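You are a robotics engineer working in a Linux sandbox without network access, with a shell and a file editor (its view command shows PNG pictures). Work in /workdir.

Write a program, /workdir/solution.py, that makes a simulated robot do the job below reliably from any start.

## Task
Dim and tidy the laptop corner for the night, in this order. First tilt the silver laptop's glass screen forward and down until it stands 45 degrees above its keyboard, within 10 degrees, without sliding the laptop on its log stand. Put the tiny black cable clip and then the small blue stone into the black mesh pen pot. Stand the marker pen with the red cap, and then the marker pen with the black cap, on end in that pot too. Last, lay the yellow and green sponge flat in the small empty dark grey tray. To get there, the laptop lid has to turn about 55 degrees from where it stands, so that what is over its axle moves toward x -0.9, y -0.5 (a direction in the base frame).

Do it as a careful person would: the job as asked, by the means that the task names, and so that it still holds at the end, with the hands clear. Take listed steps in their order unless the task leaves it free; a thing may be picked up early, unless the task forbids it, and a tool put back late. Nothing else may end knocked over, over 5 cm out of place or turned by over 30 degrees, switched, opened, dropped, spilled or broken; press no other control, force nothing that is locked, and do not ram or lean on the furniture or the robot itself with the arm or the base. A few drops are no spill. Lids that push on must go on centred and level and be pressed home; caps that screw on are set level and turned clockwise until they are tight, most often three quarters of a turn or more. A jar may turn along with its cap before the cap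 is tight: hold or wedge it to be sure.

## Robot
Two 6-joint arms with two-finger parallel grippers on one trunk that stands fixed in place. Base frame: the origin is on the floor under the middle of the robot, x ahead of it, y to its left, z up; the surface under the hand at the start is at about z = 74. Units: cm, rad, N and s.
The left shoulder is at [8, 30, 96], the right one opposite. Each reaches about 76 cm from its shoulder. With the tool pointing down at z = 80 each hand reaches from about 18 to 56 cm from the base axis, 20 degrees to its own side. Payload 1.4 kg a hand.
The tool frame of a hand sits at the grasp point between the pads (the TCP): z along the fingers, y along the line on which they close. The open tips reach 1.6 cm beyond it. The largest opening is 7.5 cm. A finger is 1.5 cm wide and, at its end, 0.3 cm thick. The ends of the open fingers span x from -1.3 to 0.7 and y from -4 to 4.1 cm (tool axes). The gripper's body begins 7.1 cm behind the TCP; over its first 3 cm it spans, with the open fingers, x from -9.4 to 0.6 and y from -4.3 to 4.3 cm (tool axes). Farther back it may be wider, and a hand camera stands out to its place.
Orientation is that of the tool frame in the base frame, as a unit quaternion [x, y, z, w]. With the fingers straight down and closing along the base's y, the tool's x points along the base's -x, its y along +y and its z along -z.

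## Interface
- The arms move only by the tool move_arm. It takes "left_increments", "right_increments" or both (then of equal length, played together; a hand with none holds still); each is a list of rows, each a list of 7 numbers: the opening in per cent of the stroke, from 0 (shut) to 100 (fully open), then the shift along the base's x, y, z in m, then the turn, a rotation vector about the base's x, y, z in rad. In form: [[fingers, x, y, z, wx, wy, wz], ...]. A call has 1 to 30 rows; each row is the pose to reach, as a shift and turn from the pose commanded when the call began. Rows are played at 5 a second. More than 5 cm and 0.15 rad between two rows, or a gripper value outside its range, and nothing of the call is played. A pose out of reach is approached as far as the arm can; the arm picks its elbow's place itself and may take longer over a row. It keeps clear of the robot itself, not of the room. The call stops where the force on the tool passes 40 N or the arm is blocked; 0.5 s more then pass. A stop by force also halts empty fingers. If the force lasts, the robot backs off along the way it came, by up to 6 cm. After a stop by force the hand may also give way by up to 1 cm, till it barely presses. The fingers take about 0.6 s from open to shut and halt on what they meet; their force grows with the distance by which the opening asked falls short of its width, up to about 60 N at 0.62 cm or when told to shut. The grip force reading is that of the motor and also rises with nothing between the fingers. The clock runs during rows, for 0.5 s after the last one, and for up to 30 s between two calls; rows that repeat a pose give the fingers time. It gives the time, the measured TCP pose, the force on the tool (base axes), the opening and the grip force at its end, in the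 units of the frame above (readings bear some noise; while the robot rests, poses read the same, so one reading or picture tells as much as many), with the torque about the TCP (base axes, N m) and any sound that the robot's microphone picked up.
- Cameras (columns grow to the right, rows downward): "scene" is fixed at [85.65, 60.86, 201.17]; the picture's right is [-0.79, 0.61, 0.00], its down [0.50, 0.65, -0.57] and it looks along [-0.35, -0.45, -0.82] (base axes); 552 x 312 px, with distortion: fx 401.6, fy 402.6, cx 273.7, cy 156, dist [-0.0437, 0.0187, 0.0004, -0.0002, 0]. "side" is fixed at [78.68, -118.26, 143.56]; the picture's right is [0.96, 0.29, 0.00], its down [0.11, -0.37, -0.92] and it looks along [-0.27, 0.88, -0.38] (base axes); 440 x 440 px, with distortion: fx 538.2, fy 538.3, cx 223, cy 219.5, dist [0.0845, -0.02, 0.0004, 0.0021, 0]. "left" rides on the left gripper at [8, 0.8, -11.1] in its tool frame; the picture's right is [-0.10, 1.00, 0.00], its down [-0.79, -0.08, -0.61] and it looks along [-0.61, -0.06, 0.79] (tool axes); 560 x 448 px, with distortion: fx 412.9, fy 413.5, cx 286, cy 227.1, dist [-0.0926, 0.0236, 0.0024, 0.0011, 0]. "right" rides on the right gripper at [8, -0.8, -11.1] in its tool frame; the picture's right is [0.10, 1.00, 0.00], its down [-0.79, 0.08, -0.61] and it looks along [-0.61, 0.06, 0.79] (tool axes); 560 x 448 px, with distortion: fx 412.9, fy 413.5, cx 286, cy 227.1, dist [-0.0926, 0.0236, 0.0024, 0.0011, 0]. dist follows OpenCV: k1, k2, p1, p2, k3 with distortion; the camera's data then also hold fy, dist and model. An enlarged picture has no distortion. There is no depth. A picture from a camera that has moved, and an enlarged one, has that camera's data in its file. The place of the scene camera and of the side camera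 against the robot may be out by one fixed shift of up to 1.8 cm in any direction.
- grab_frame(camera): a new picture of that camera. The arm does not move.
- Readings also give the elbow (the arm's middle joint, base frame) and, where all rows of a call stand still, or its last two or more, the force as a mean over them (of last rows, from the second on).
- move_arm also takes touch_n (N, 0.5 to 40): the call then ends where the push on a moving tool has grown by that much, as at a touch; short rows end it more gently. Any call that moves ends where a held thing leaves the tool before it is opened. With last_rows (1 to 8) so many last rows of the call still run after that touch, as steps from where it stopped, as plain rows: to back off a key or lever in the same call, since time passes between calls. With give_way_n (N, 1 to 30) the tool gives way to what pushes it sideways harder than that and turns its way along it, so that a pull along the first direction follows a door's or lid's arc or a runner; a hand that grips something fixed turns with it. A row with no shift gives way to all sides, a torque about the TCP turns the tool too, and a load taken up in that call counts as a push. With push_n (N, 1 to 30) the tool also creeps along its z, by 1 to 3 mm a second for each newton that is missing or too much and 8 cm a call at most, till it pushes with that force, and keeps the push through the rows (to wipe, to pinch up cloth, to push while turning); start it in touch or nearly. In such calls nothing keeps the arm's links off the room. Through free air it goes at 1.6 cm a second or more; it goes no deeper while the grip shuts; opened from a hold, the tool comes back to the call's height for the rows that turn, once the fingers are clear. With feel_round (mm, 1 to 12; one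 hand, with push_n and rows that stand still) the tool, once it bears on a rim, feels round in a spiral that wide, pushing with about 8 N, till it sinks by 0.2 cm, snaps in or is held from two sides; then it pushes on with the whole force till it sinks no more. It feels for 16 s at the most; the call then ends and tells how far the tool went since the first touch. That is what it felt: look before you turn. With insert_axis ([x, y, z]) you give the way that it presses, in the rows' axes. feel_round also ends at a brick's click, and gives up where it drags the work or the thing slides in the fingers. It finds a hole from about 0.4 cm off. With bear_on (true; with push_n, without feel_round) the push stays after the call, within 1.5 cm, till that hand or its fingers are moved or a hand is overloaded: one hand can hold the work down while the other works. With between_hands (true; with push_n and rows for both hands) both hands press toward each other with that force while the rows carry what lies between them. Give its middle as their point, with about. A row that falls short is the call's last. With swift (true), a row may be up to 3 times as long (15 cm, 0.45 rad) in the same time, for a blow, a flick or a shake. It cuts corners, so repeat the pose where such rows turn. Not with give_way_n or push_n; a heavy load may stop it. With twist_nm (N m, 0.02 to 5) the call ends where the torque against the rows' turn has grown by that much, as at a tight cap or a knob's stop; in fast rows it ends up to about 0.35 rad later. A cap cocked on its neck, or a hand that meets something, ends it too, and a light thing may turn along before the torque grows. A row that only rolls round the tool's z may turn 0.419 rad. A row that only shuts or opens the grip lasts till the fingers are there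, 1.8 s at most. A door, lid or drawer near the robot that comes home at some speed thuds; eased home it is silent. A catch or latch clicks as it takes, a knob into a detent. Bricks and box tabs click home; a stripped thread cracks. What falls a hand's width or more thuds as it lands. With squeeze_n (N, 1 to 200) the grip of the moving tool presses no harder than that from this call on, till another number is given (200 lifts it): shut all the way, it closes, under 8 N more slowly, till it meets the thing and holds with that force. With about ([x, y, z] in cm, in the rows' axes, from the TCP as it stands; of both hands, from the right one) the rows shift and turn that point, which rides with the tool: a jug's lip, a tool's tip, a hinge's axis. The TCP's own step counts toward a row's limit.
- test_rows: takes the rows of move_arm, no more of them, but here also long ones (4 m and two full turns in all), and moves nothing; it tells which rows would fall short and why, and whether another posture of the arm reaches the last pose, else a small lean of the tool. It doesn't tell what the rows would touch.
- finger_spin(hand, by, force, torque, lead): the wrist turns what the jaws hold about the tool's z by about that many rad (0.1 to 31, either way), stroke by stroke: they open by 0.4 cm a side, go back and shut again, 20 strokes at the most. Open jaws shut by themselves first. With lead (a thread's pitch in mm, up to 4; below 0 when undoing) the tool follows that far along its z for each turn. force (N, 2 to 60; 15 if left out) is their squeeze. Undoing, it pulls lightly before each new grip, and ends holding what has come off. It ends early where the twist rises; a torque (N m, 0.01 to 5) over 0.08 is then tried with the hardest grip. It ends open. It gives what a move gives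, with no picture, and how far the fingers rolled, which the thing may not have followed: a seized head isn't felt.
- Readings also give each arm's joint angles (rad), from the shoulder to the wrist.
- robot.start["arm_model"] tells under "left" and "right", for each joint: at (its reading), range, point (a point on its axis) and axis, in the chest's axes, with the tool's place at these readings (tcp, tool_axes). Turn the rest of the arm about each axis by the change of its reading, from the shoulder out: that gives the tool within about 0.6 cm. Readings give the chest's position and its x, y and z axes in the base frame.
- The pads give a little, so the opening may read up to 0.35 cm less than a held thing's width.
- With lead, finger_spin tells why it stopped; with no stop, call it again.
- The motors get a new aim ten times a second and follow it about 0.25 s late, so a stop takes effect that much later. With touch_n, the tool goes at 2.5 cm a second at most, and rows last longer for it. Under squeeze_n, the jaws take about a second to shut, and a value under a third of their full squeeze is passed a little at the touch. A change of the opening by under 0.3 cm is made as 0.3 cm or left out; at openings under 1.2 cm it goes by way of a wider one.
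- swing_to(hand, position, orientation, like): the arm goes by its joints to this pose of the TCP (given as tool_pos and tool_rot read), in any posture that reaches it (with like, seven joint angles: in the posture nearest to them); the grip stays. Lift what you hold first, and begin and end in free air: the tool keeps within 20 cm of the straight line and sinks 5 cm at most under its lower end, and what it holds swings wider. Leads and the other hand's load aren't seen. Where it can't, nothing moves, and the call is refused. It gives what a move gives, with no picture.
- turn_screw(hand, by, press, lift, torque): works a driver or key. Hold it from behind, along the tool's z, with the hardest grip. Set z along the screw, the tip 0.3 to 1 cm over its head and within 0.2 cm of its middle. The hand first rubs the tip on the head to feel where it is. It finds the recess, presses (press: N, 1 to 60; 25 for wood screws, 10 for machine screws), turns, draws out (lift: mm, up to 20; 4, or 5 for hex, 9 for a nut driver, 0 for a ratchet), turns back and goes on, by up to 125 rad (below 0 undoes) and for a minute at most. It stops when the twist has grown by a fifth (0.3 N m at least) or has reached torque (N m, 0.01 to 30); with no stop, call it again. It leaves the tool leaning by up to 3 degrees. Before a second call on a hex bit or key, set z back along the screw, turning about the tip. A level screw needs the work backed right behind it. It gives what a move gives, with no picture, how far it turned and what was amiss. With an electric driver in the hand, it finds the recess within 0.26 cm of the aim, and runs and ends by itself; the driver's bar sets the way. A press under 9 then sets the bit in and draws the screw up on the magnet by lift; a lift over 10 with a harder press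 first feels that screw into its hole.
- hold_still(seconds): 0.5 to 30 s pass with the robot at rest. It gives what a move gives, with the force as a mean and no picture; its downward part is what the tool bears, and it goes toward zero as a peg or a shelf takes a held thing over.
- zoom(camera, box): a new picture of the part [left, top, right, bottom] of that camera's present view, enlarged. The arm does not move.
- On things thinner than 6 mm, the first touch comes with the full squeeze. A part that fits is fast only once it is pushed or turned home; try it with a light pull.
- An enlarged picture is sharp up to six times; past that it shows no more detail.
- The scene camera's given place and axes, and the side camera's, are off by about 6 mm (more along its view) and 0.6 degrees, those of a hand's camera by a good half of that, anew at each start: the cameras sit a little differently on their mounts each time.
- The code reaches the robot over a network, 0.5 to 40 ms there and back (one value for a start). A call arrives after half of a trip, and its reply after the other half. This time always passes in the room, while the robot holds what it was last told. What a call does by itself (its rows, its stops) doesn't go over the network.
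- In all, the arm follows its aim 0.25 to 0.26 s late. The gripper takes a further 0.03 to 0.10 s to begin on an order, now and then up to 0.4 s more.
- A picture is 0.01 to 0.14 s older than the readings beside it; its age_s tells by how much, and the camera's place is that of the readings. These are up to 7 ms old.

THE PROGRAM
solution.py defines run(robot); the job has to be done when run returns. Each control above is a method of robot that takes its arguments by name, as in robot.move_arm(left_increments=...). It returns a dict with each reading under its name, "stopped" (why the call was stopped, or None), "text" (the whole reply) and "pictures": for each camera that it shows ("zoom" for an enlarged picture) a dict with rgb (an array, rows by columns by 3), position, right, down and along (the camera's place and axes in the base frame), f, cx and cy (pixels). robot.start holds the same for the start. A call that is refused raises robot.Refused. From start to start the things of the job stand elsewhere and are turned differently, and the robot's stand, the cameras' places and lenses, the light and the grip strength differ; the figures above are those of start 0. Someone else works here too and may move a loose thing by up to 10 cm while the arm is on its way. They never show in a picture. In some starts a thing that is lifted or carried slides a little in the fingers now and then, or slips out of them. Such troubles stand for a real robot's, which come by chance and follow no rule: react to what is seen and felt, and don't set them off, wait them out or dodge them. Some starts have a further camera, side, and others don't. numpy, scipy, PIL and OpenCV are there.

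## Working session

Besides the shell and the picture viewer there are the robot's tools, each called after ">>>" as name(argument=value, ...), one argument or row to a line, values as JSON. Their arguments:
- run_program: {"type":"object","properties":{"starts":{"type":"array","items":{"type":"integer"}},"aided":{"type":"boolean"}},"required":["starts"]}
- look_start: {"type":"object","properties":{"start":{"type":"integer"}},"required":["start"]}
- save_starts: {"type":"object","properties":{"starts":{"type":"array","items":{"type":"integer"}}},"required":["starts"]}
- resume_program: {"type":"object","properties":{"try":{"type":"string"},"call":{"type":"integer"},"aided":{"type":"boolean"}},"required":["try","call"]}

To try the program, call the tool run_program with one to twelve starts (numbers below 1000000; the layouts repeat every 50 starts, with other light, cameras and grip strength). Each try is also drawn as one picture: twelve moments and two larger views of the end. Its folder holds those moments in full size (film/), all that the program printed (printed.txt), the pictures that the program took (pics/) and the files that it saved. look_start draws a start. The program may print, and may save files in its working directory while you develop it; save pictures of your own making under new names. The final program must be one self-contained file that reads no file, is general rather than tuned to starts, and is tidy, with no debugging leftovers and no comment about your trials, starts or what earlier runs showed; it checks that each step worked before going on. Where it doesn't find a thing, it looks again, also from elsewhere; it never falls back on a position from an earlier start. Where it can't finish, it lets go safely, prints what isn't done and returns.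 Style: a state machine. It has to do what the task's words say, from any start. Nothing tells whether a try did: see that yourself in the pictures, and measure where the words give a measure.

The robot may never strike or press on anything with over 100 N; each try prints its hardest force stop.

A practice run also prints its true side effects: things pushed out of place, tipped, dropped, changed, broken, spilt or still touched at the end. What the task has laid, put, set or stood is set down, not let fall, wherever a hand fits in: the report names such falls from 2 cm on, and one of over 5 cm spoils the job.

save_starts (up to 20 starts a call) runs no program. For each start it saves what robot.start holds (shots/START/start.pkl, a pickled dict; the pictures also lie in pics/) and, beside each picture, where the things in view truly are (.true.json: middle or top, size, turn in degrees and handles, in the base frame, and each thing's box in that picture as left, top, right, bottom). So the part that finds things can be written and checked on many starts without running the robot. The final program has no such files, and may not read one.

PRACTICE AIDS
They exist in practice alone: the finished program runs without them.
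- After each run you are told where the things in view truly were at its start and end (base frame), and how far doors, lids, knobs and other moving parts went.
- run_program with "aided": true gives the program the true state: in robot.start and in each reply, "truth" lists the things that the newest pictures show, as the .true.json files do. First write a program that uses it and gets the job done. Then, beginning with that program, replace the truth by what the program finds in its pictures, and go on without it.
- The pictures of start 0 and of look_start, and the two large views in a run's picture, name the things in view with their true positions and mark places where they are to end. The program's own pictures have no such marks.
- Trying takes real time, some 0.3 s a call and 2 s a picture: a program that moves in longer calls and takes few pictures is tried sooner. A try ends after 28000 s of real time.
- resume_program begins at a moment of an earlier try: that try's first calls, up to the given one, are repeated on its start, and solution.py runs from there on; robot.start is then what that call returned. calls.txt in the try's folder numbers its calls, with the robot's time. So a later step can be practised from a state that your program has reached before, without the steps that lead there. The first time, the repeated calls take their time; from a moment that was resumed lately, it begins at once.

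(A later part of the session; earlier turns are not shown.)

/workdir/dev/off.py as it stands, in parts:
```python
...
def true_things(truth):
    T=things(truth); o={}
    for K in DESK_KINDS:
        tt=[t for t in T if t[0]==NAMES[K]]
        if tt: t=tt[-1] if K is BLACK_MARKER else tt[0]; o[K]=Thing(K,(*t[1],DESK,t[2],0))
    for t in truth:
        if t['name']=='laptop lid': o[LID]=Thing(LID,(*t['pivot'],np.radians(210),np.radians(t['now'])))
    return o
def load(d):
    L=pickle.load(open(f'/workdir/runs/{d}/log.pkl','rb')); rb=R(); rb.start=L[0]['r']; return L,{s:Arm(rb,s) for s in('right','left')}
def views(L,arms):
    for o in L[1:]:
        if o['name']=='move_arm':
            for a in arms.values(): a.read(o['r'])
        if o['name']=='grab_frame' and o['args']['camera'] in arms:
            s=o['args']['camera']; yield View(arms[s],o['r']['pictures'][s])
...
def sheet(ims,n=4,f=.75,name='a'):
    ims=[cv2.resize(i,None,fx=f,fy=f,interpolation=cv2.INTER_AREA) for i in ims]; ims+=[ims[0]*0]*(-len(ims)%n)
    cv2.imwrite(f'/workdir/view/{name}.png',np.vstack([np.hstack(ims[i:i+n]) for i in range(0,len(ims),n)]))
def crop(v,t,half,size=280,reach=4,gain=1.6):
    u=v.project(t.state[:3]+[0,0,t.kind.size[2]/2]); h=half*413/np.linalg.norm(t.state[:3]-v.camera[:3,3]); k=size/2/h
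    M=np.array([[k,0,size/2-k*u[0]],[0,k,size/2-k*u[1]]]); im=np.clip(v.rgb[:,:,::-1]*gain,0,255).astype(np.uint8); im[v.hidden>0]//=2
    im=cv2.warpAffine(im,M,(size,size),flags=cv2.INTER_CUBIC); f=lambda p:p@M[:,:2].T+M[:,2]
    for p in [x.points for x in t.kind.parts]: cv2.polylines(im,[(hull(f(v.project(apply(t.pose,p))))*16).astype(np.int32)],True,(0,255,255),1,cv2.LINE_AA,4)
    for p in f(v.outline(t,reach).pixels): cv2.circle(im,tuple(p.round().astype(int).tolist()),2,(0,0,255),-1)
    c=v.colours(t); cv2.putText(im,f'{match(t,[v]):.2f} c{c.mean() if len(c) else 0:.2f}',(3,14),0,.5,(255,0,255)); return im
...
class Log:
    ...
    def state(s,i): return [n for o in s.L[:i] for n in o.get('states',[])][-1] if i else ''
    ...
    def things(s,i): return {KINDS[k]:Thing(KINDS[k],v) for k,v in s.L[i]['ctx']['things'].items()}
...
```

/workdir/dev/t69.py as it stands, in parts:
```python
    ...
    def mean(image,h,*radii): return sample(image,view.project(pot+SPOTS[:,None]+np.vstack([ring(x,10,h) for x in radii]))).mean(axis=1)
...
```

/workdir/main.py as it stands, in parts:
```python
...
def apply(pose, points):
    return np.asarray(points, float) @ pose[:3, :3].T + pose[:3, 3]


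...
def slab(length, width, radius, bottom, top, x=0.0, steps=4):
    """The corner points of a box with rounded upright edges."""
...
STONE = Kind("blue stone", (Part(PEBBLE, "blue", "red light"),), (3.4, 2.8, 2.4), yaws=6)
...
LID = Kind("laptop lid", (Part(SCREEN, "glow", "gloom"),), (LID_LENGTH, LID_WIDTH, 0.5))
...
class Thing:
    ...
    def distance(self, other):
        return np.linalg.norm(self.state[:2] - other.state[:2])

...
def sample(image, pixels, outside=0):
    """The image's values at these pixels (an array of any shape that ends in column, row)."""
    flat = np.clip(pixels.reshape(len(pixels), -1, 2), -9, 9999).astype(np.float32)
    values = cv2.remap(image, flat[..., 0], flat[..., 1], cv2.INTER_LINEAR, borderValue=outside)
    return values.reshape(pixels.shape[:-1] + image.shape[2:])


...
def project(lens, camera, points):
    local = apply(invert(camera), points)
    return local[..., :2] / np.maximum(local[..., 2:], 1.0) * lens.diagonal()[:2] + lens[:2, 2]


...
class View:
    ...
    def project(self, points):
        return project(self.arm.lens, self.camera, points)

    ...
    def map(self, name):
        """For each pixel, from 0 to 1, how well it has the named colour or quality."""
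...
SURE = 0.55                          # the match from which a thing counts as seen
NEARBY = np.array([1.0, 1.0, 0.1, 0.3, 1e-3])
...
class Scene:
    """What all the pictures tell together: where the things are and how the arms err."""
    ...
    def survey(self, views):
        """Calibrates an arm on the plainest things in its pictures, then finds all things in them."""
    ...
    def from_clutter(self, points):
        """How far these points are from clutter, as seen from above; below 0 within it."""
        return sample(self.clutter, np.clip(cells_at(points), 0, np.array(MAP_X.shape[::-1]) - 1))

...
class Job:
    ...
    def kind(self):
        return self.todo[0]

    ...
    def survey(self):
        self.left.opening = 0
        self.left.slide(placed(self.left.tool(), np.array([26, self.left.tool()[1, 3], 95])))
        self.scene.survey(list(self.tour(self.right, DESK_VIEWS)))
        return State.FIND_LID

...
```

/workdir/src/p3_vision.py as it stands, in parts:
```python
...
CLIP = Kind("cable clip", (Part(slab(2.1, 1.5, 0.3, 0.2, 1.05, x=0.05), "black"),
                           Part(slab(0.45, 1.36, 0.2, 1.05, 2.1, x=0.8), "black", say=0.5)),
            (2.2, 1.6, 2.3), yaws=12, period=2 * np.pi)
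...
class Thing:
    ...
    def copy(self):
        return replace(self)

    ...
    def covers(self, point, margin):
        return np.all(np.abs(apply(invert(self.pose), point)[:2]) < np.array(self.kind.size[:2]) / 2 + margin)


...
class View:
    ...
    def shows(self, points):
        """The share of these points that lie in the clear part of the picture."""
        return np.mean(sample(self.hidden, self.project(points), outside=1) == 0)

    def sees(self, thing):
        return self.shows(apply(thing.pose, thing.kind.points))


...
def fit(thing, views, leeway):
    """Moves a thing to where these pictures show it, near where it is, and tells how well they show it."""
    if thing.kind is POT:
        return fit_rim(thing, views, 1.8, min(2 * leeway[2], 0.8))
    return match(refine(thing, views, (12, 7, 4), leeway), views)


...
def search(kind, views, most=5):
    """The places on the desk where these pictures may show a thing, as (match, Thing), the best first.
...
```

View /workdir/view/a.png

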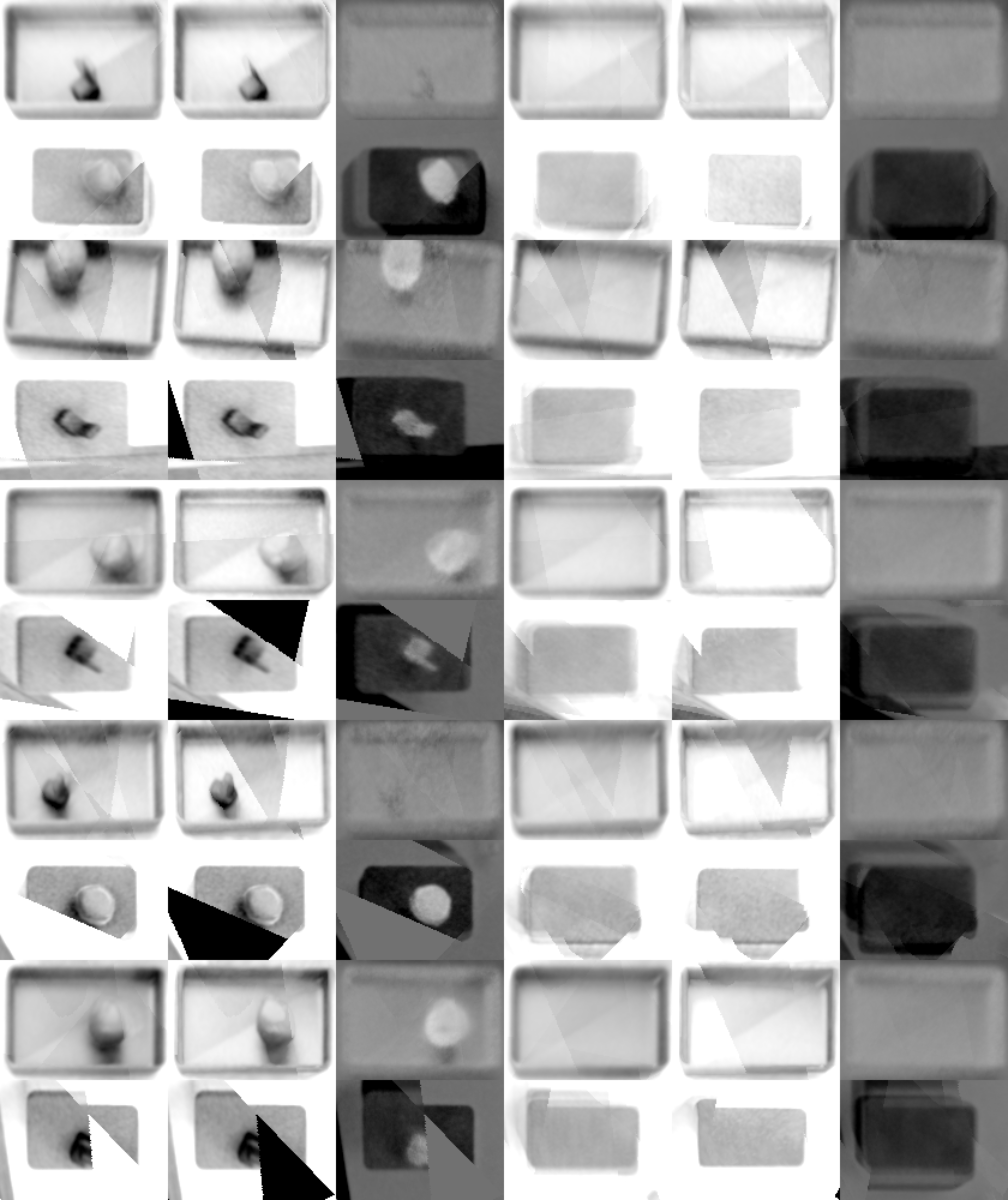

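```bash
cd /workdir/dev && cat > t104.py <<'EOF'
from off import *
run=sys.argv[1]
L,arms=load(run); T=true_things(L[0]['r']['truth']); S=Scene(list(arms.values())); g=views(L,arms); V=[next(g) for _ in range(8)]
S.survey(V)
print({k.name:t.state for k,t in S.things.items()})
for q,t in search(CLIP,V):
    length,width,_=t.kind.size
    close,wide=(apply(t.pose,slab(length+2*g,width+2*g,width/2+g,0,0,steps=7)) for g in (1.2,2.2))
    print(round(q,2),t.state,'whole',max(v.shows(close) for v in V),'free',np.mean(S.from_clutter(np.r_[close,wide])>0),[o.name for o,x in S.things.items() if x.covers(t.state[:3],.3)])
c=T[CLIP]; print('true',c.state)
ims=[]
for v in V:
    t=c.copy(); q=fit(t,[v],NEARBY); ims.append(crop(v,t,5)); print(round(q,2),round(v.sees(t),2),t.state)
sheet(ims,4,1)
EOF
python3 t104.py 054_start231; sed -n '/^class View/,/^def fit_rim/p' ../src/p3_vision.py
```

```text
{'pen pot': array([54.3 , -3.04, 74.  , -0.03,  0.  ]), 'sponge': array([30.24, -9.32, 73.94,  0.11,  0.  ]), 'tray': array([ 55.35, -26.09,  74.  ,   1.33,  -0.  ]), 'marker with the red cap': array([ 33.95, -19.93,  74.01,   3.21,   0.  ]), 'marker with the black cap': array([47.04, -6.85, 74.  ,  1.5 , -0.  ]), 'blue stone': array([32.82,  0.48, 74.  ,  2.03, -0.  ])}
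0.91 [ 38.89 -13.    74.01   1.74   0.  ] whole 0.8214285714285714 free 1.0 []
0.56 [ 46.71 -13.06  73.92   3.92   0.  ] whole 1.0 free 1.0 ['marker with the black cap']
0.27 [33.16 -0.06 74.02  7.16  0.  ] whole 1.0 free 1.0 ['blue stone']
0.0 [49.6  14.1  74.   -0.12 -0.  ] whole 1.0 free 1.0 []
0.0 [43.94 13.19 73.99 -0.02  0.  ] whole 1.0 free 0.6964285714285714 []
true [ 38.9  -12.9   74.     1.83   0.  ]
0.0 0.0 [ 38.9  -12.9   74.     1.83   0.  ]
0.97 1.0 [ 38.95 -12.92  74.     1.82   0.  ]
0.0 0.0 [ 38.9  -12.9   74.     1.83   0.  ]
0.0 0.0 [ 38.9  -12.9   74.     1.83   0.  ]
0.0 0.0 [ 38.9  -12.9   74.     1.83   0.  ]
0.94 1.0 [ 38.92 -13.    74.     1.78   0.  ]
0.92 1.0 [ 38.83 -13.03  74.     1.71  -0.  ]
0.0 0.0 [ 38.9  -12.9   74.     1.83   0.  ]
class View:
    """A picture of a hand's camera, with its colours taken relative to the desk's."""

    def __init__(self, arm, picture, load=()):
        self.arm, self.joints, self.width, self.load = arm, arm.joints, arm.width, load
        self.play = np.zeros(6)
        self.outlines = {}
        self.maps = {}
        self.reset()
        rgb = cv2.undistort(picture["rgb"], arm.lens, np.array(picture.get("dist", np.zeros(5)), float))
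        self.rgb = cv2.GaussianBlur(rgb, (0, 0), 1.0)
        self.desk_colour = arm.desk_colour = self.find_desk_colour()

    def reset(self):
        """Takes the camera's place and the hidden pixels from the arm's present calibration."""
        values = np.r_[self.arm.errors, self.play]
        self.camera, self.motion = self.locate(values), derivative(self.locate, values)
        self.hidden = hand_mask(self.arm, self.width, self.load)

    def locate(self, values):
        errors, play = values[:ARM_ERRORS], values[ARM_ERRORS:]
        return self.arm.tool(self.joints, play, errors) @ self.arm.camera_mount(errors)

    def hide(self, points):
        self.hidden = np.maximum(self.hidden, silhouette(self.arm, self.camera, [points], 5))

    def project(self, points):
        return project(self.arm.lens, self.camera, points)

    def rays(self, pixels):
        return np.c_[pixels, np.ones(len(pixels))] @ np.linalg.inv(self.arm.lens).T @ self.camera[:3, :3].T

    def find_desk_colour(self):
        rows, columns = 4 * np.array(np.nonzero(self.hidden[::4, ::4] == 0))
        rays = self.rays(np.c_[columns, rows])
        spots = self.camera[:3, 3] + rays * (DESK - self.camera[2, 3]) / np.minimum(rays[:, 2:], -0.01)
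        on_desk = (spots[:, 0] > 18) & (spots[:, 0] < 64) & (np.abs(spots[:, 1] + 25) < 32)
        if on_desk.sum() < 1500:
            return self.arm.desk_colour
        colours = self.rgb[rows[on_desk], columns[on_desk]].astype(float)
        brightness = colours[:, 2]
        return np.median(colours[brightness >= 0.8 * np.percentile(brightness, 80)], axis=0) + 1

    def map(self, name):
        """For each pixel, from 0 to 1, how well it has the named colour or quality."""
        if name not in self.maps:
            red, green, blue = cv2.split((self.rgb / self.desk_colour + 0.02).astype(np.float32))
            neutral = ramp(green / blue, 1.45, 1.25) * ramp(red / green, 1.6, 1.35)
            recipes = {
                "light": lambda: (red + green + blue) / 3,
                "red light": lambda: red,
                "blue light": lambda: blue,
                "exposed": lambda: self.rgb / np.float32(max(np.percentile(self.rgb.min(axis=2), 98.5), 90)),
                "gloom": lambda: ramp(self.map("exposed")[..., 2], .6, 0),
                "glow": lambda: ramp(self.map("exposed").min(axis=2), .68, .88),
                "tone": lambda: np.log(self.rgb.astype(np.float32) + 12),
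                "slope": lambda: slope(np.log(red + green + blue + 0.1)),
                "red": lambda: ramp(red / green, 1.4, 1.9) * ramp(green / blue, 1.6, 1.3) * ramp(red, .2, .35),
                "green": lambda: ramp(green / red, 1.1, 1.35) * ramp(green / blue, 0.95, 1.1),
                "not green": lambda: 1 - self.map("green"),
                "yellow": lambda: ramp(green / blue, 1.25, 1.45) * ramp(red / green, 1.55, 1.35) * ramp(blue, .6, .45),
                "sponge": lambda: np.maximum(self.map("green"), self.map("yellow")),
                "not sponge": lambda: 1 - self.map("sponge"),
                "white": lambda: ramp(blue, .4, .6),
                "blueness": lambda: np.log(cv2.blur(blue, (5, 5)) / cv2.blur(red, (5, 5))),
                "blue tint": lambda: ramp(cv2.blur(blue, (5, 5)) / cv2.blur(green, (5, 5)), 1.0, 1.3),
                "darkness": lambda: -0.5 * np.log(self.map("light")),
                "grey": lambda: ramp(np.maximum(red, green), .68, .5) * neutral,
                "black": lambda: ramp(np.maximum(red, green), .55, .35) * neutral,
                "mesh": lambda: ramp(cv2.blur(green, (7, 7)), .8, .6),
                "blue": lambda: ramp(green, .65, .45) * ramp(blue / red, 1.0, 1.25),
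                "desk": lambda: ramp(blue, .42, .58) * ramp(blue, 1.5, 1.3) * ramp(red / blue, 1.6, 1.35),
            }
            self.maps[name] = recipes[name]()
        return self.maps[name]

    def outline(self, thing, reach):
        """Looks for an edge within `reach` pixels of each of many points round a thing."""
        pose, parts = thing.pose, thing.kind.parts
        projected = [self.project(apply(pose, part.points)) for part in parts]
        hulls = [hull(pixels) for pixels in projected]
        depths = [np.linalg.norm(apply(pose, part.points.mean(axis=0)) - self.camera[:3, 3]) for part in parts]
        pieces, tried, total = [], np.zeros(len(parts)), 0
        for index, part in enumerate(parts):
            points, normals = along_hull(part.points, projected[index])
            pixels = self.project(apply(pose, points))
            covers = [cover for other, cover, depth in zip(parts, hulls, depths)
                      if other is not part and (other.colour == part.colour or depth < depths[index])]
            bare = np.array([all(cv2.pointPolygonTest(cover, pixel, True) < 1.5 for cover in covers)
                             for pixel in pixels.tolist()])
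            offsets, found, in_view = self.edges(thing.cue or part.cue, pixels, normals, reach)
            found, in_view = found & bare, in_view & bare
            pieces.append((points[found], normals[found], (pixels + offsets[:, None] * normals)[found],
                           np.full(found.sum(), index)))
            tried[index], total = in_view.sum(), total + bare.sum()
        return Outline(*map(np.concatenate, zip(*pieces)), tried, tried.sum() / max(total, 1))

    def edges(self, cue, pixels, normals, reach):
        """Along each normal: where the cue rises most, whether that is an edge, whether in view."""
        across = np.arange(-reach - 3, reach + 3.1, 0.5)
        along = np.arange(-2, 3)[:, None] * (normals[:, ::-1] * [1, -1])[:, None, None]
        grid = pixels[:, None, None] + across[:, None, None] * normals[:, None, None] + along
        profile = sample(self.map(cue), grid).mean(axis=2)
        hidden = sample(self.hidden, grid, outside=1).max(axis=2) > 0
        middle, each = len(across) // 2, np.arange(len(pixels))
        shown = ~hidden[:, middle - 6:middle + 7].any(axis=1)
        inner, outer, across = profile[:, :-8], profile[:, 8:], across[4:-4]
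        if cue == "tone":
            rise = np.linalg.norm(outer - inner, axis=2)
        else:
            rise = (outer - inner) * (inner < 0.55) / (profile.max(axis=1, keepdims=True) + 0.1)
        rise = rise * ~(hidden[:, :-8] | hidden[:, 8:])
        best = np.argmax(rise * (1 - 0.5 * (across / (reach + 1)) ** 2), axis=1)
        inside = np.clip(best, 1, len(across) - 2)
        before, peak, after = (rise[each, inside + k] for k in (-1, 0, 1))
        fraction = np.clip(0.5 * (before - after) / np.minimum(before - 2 * peak + after, -1e-6), -1, 1)
        return across[inside] + 0.5 * fraction, (peak > 0.12) & (best == inside) & shown, shown

    def misfit(self, outline, thing):
        """How many pixels each point lies off its edge, and how that grows with the thing's state
        and as the camera shifts and turns."""
        points = apply(thing.pose, outline.points)
        local = apply(invert(self.camera), points)
        scaled = outline.normals * self.arm.lens.diagonal()[:2]
        rate = np.c_[scaled, -(scaled * local[:, :2]).sum(axis=1) / local[:, 2]] / local[:, 2:]
        rate = rate @ self.camera[:3, :3].T
        errors = ((self.project(points) - outline.pixels) * outline.normals).sum(axis=1)
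        return (errors, np.c_[rate, np.cross(points - thing.state[:3], rate)] @ thing.motion,
                -np.c_[rate, np.cross(points - self.camera[:3, 3], rate)])

    def rim_bands(self, place, offsets):
        """For a pot at each offset from a place: how many short arcs of its rim show as a plain band
        between two edges, and how many are in view."""
        rings = place + np.array([ring(radius, 120, z) for radius in (POT_RADIUS, POT_RADIUS - POT_WALL)
                                  for z in (POT_RIM, POT_HEIGHT)])
        pixels = self.project(rings)
        normals = np.gradient(pixels.mean(axis=0), axis=0)[:, ::-1] * [1, -1]
        normals /= np.linalg.norm(normals, axis=1, keepdims=True) + 1e-6
        order = (pixels * normals).sum(axis=2).argsort(axis=0)
        at = self.project(rings[order[[0, -1]], np.arange(120)] + offsets[:, None, None])
        arcs = (len(offsets), 2, -1, 5)
        shown = (sample(self.hidden, at, outside=1) == 0).reshape(arcs).all(axis=(1, 3))
        rise = (sample(self.map("slope"), at) * normals).sum(axis=3).reshape(arcs).mean(axis=3)
        band = sample(self.map("light"), at.mean(axis=1)).reshape(len(offsets), -1, 5)
        plain = ramp(band.max(axis=2), 0.8, 0.5) * ramp(band.std(axis=2), 0.08, 0.03)
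        return (np.tanh(np.abs(rise) / 0.04).prod(axis=1) * plain * shown).sum(axis=1), shown.sum(axis=1)

    def colours(self, thing):
        """How well points inside a thing's plainest part, where they are in view, have its colour."""
        part = thing.kind.parts[0]
        pixels = self.project(apply(thing.pose, part.points))
        inner = pixels.mean(axis=0) + np.array([.2, .45, .7])[:, None, None] * (pixels - pixels.mean(axis=0))
        return sample(self.map(part.colour), inner)[sample(self.hidden, inner, outside=1) == 0]

    def spill(self, thing):
        """How well points just outside a thing, where they are in view, have its colour."""
        points = apply(thing.pose, thing.kind.points)
        edge, normals = along_hull(points, self.project(points))
        scale = self.arm.lens[0, 0] / np.linalg.norm(thing.state[:3] - self.camera[:3, 3])
        around = self.project(edge) + 0.7 * scale * normals
        return sample(self.map(thing.kind.parts[0].colour), around)[sample(self.hidden, around, outside=1) == 0]

    def shows(self, points):
        """The share of these points that lie in the clear part of the picture."""
        return np.mean(sample(self.hidden, self.project(points), outside=1) == 0)

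    def sees(self, thing):
        return self.shows(apply(thing.pose, thing.kind.points))


def weights(errors, scale):
    """Weights that give little say to edges which lie far off."""
    return 1 / (1 + (errors / scale) ** 2) / EDGE_NOISE ** 2


def refine(thing, views, reaches, leeway):
    """Moves a thing, within a leeway round where it is, till its outline fits these pictures."""
    start = thing.state.copy()
    for reach in reaches:
        outlines = [view.outline(thing, reach) for view in views]
        for _ in range(3):
            matrix, pull = np.diag(leeway ** -2.0), (thing.state - start) / leeway ** 2
            for view, outline in zip(views, outlines):
                errors, rows, _ = view.misfit(outline, thing)
                weighted = rows.T * weights(errors, max(reach / 3, 1))
                matrix, pull = matrix + weighted @ rows, pull + weighted @ errors
            thing.state -= np.linalg.solve(matrix, pull)
    return thing


def edge_match(thing, views):
    """From 0 to 1, how well these pictures bear out a thing's edges."""
    count = len(thing.kind.parts)
    support, tried, shown = np.zeros(count), np.zeros(count), 0.0
    for view in views:
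        outline = view.outline(thing, 4)
        scale = view.arm.lens[0, 0] / np.linalg.norm(thing.state[:3] - view.camera[:3, 3])
        near = np.exp(-(view.misfit(outline, thing)[0] / max(0.15 * scale, 2.2)) ** 4)
        support += np.bincount(outline.parts, near, count)
        tried += outline.tried
        shown += outline.shown
    say = np.minimum(tried, 8) * [part.say for part in thing.kind.parts]
    return (support / np.maximum(tried, 1)) @ say / max(say.sum(), 1) * min(1.0, shown + 0.45)


def match(thing, views):
    """From 0 to 1, how well these pictures bear out a thing's edges and colour."""
    colours = np.concatenate([view.colours(thing) for view in views])
    quality = edge_match(thing, views) * (min(1.0, colours.mean() / 0.6) if len(colours) >= 8 else 0.65)
    if thing.kind in (CLIP, STONE) and thing.cue is None:
        quality *= 1 - np.clip(2.5 * np.concatenate([view.spill(thing) for view in views] + [[0.0]]).mean() - 0.1, 0, 1)
    return quality


def fit_rim(pot, views, span, lift=0.0):
```

View /workdir/view/a.png

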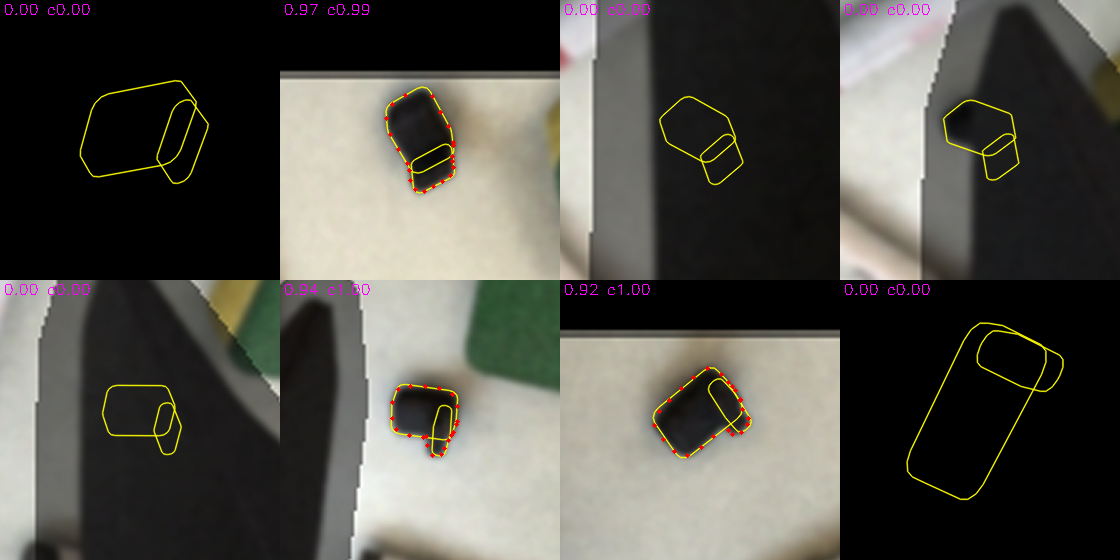

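```bash
cd /workdir/dev && cat > t105.py <<'EOF'
from off import *
import glob,os
from itertools import combinations
tot={}
def rules(t,V):
    length,width,_=t.kind.size
    close=apply(t.pose,slab(length+2.4,width+2.4,width/2+1.2,0,0,steps=7))
    old=max(v.shows(close) for v in V)>.9
    seen=[sample(v.hidden,v.project(close),outside=1)==0 for v in V if v.sees(t)>.9]
    new=bool(seen) and np.max(seen,axis=0).mean()>.9
    return old,new
def free(S,t):
    length,width,_=t.kind.size
    close,wide=(apply(t.pose,slab(length+2*g,width+2*g,width/2+g,0,0,steps=7)) for g in (1.2,2.2))
    return np.mean(S.from_clutter(np.r_[close,wide])>0)>.4
for run in sys.argv[1:]:
    L,arms=load(run); T=true_things(L[0]['r']['truth']); S=Scene(list(arms.values())); g=views(L,arms); V=[next(g) for _ in range(8)]
    S.survey(V); out=[]
    T2=dict(T)
    for sub in [V,V[:2],V[2:4],V[4:6],V[6:],V[:4],V[4:],V[1:7:2]]:
        for K in (CLIP,STONE):
            others=[x for o,x in S.things.items() if o not in (K,LID)]
            for q,t in search(K,sub):
                if q>SURE and free(S,t) and not any(o.covers(t.state[:3],.3) for o in others):
                    true=K in T and t.distance(T[K])<2.5 or K in S.things and t.distance(S.things[K])<1
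                    r=rules(t,sub); key=(K.name,'all' if len(sub)==8 else 'few',bool(true),*map(bool,r)); tot[key]=tot.get(key,0)+1
                    if not true and (r[0] or r[1]): out.append((K.name,len(sub),round(q,2),t.state[:2].round(1).tolist(),r))
    print(run,out,flush=True)
for k in sorted(tot): print(k,tot[k])
EOF
R=$(ls ../runs | grep -E '^(044|045|048|049|050|054)_'); A=$(echo "$R" | awk 'NR%2==0'); B=$(echo "$R" | awk 'NR%2==1')
(OMP_NUM_THREADS=1 timeout 560 python3 t105.py $A > /tmp/a.txt 2>&1 &) ; OMP_NUM_THREADS=1 timeout 560 python3 t105.py $B > /tmp/b.txt 2>&1; sleep 15; cat /tmp/a.txt /tmp/b.txt | grep -v '\[\]$' | cut -c1-250
```

```text
('blue stone', 'all', True, True, True) 17
('blue stone', 'few', False, False, False) 1
('blue stone', 'few', True, False, False) 11
('blue stone', 'few', True, True, True) 82
('cable clip', 'all', True, True, True) 17
('cable clip', 'few', True, True, True) 100
('blue stone', 'all', True, True, True) 17
('blue stone', 'few', False, False, False) 1
('blue stone', 'few', True, False, False) 13
('blue stone', 'few', True, True, True) 80
('cable clip', 'all', True, False, False) 1
('cable clip', 'all', True, False, True) 1
('cable clip', 'all', True, True, True) 15
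('cable clip', 'few', False, False, False) 1
('cable clip', 'few', True, False, False) 17
('cable clip', 'few', True, False, True) 1
('cable clip', 'few', True, True, True) 73
```

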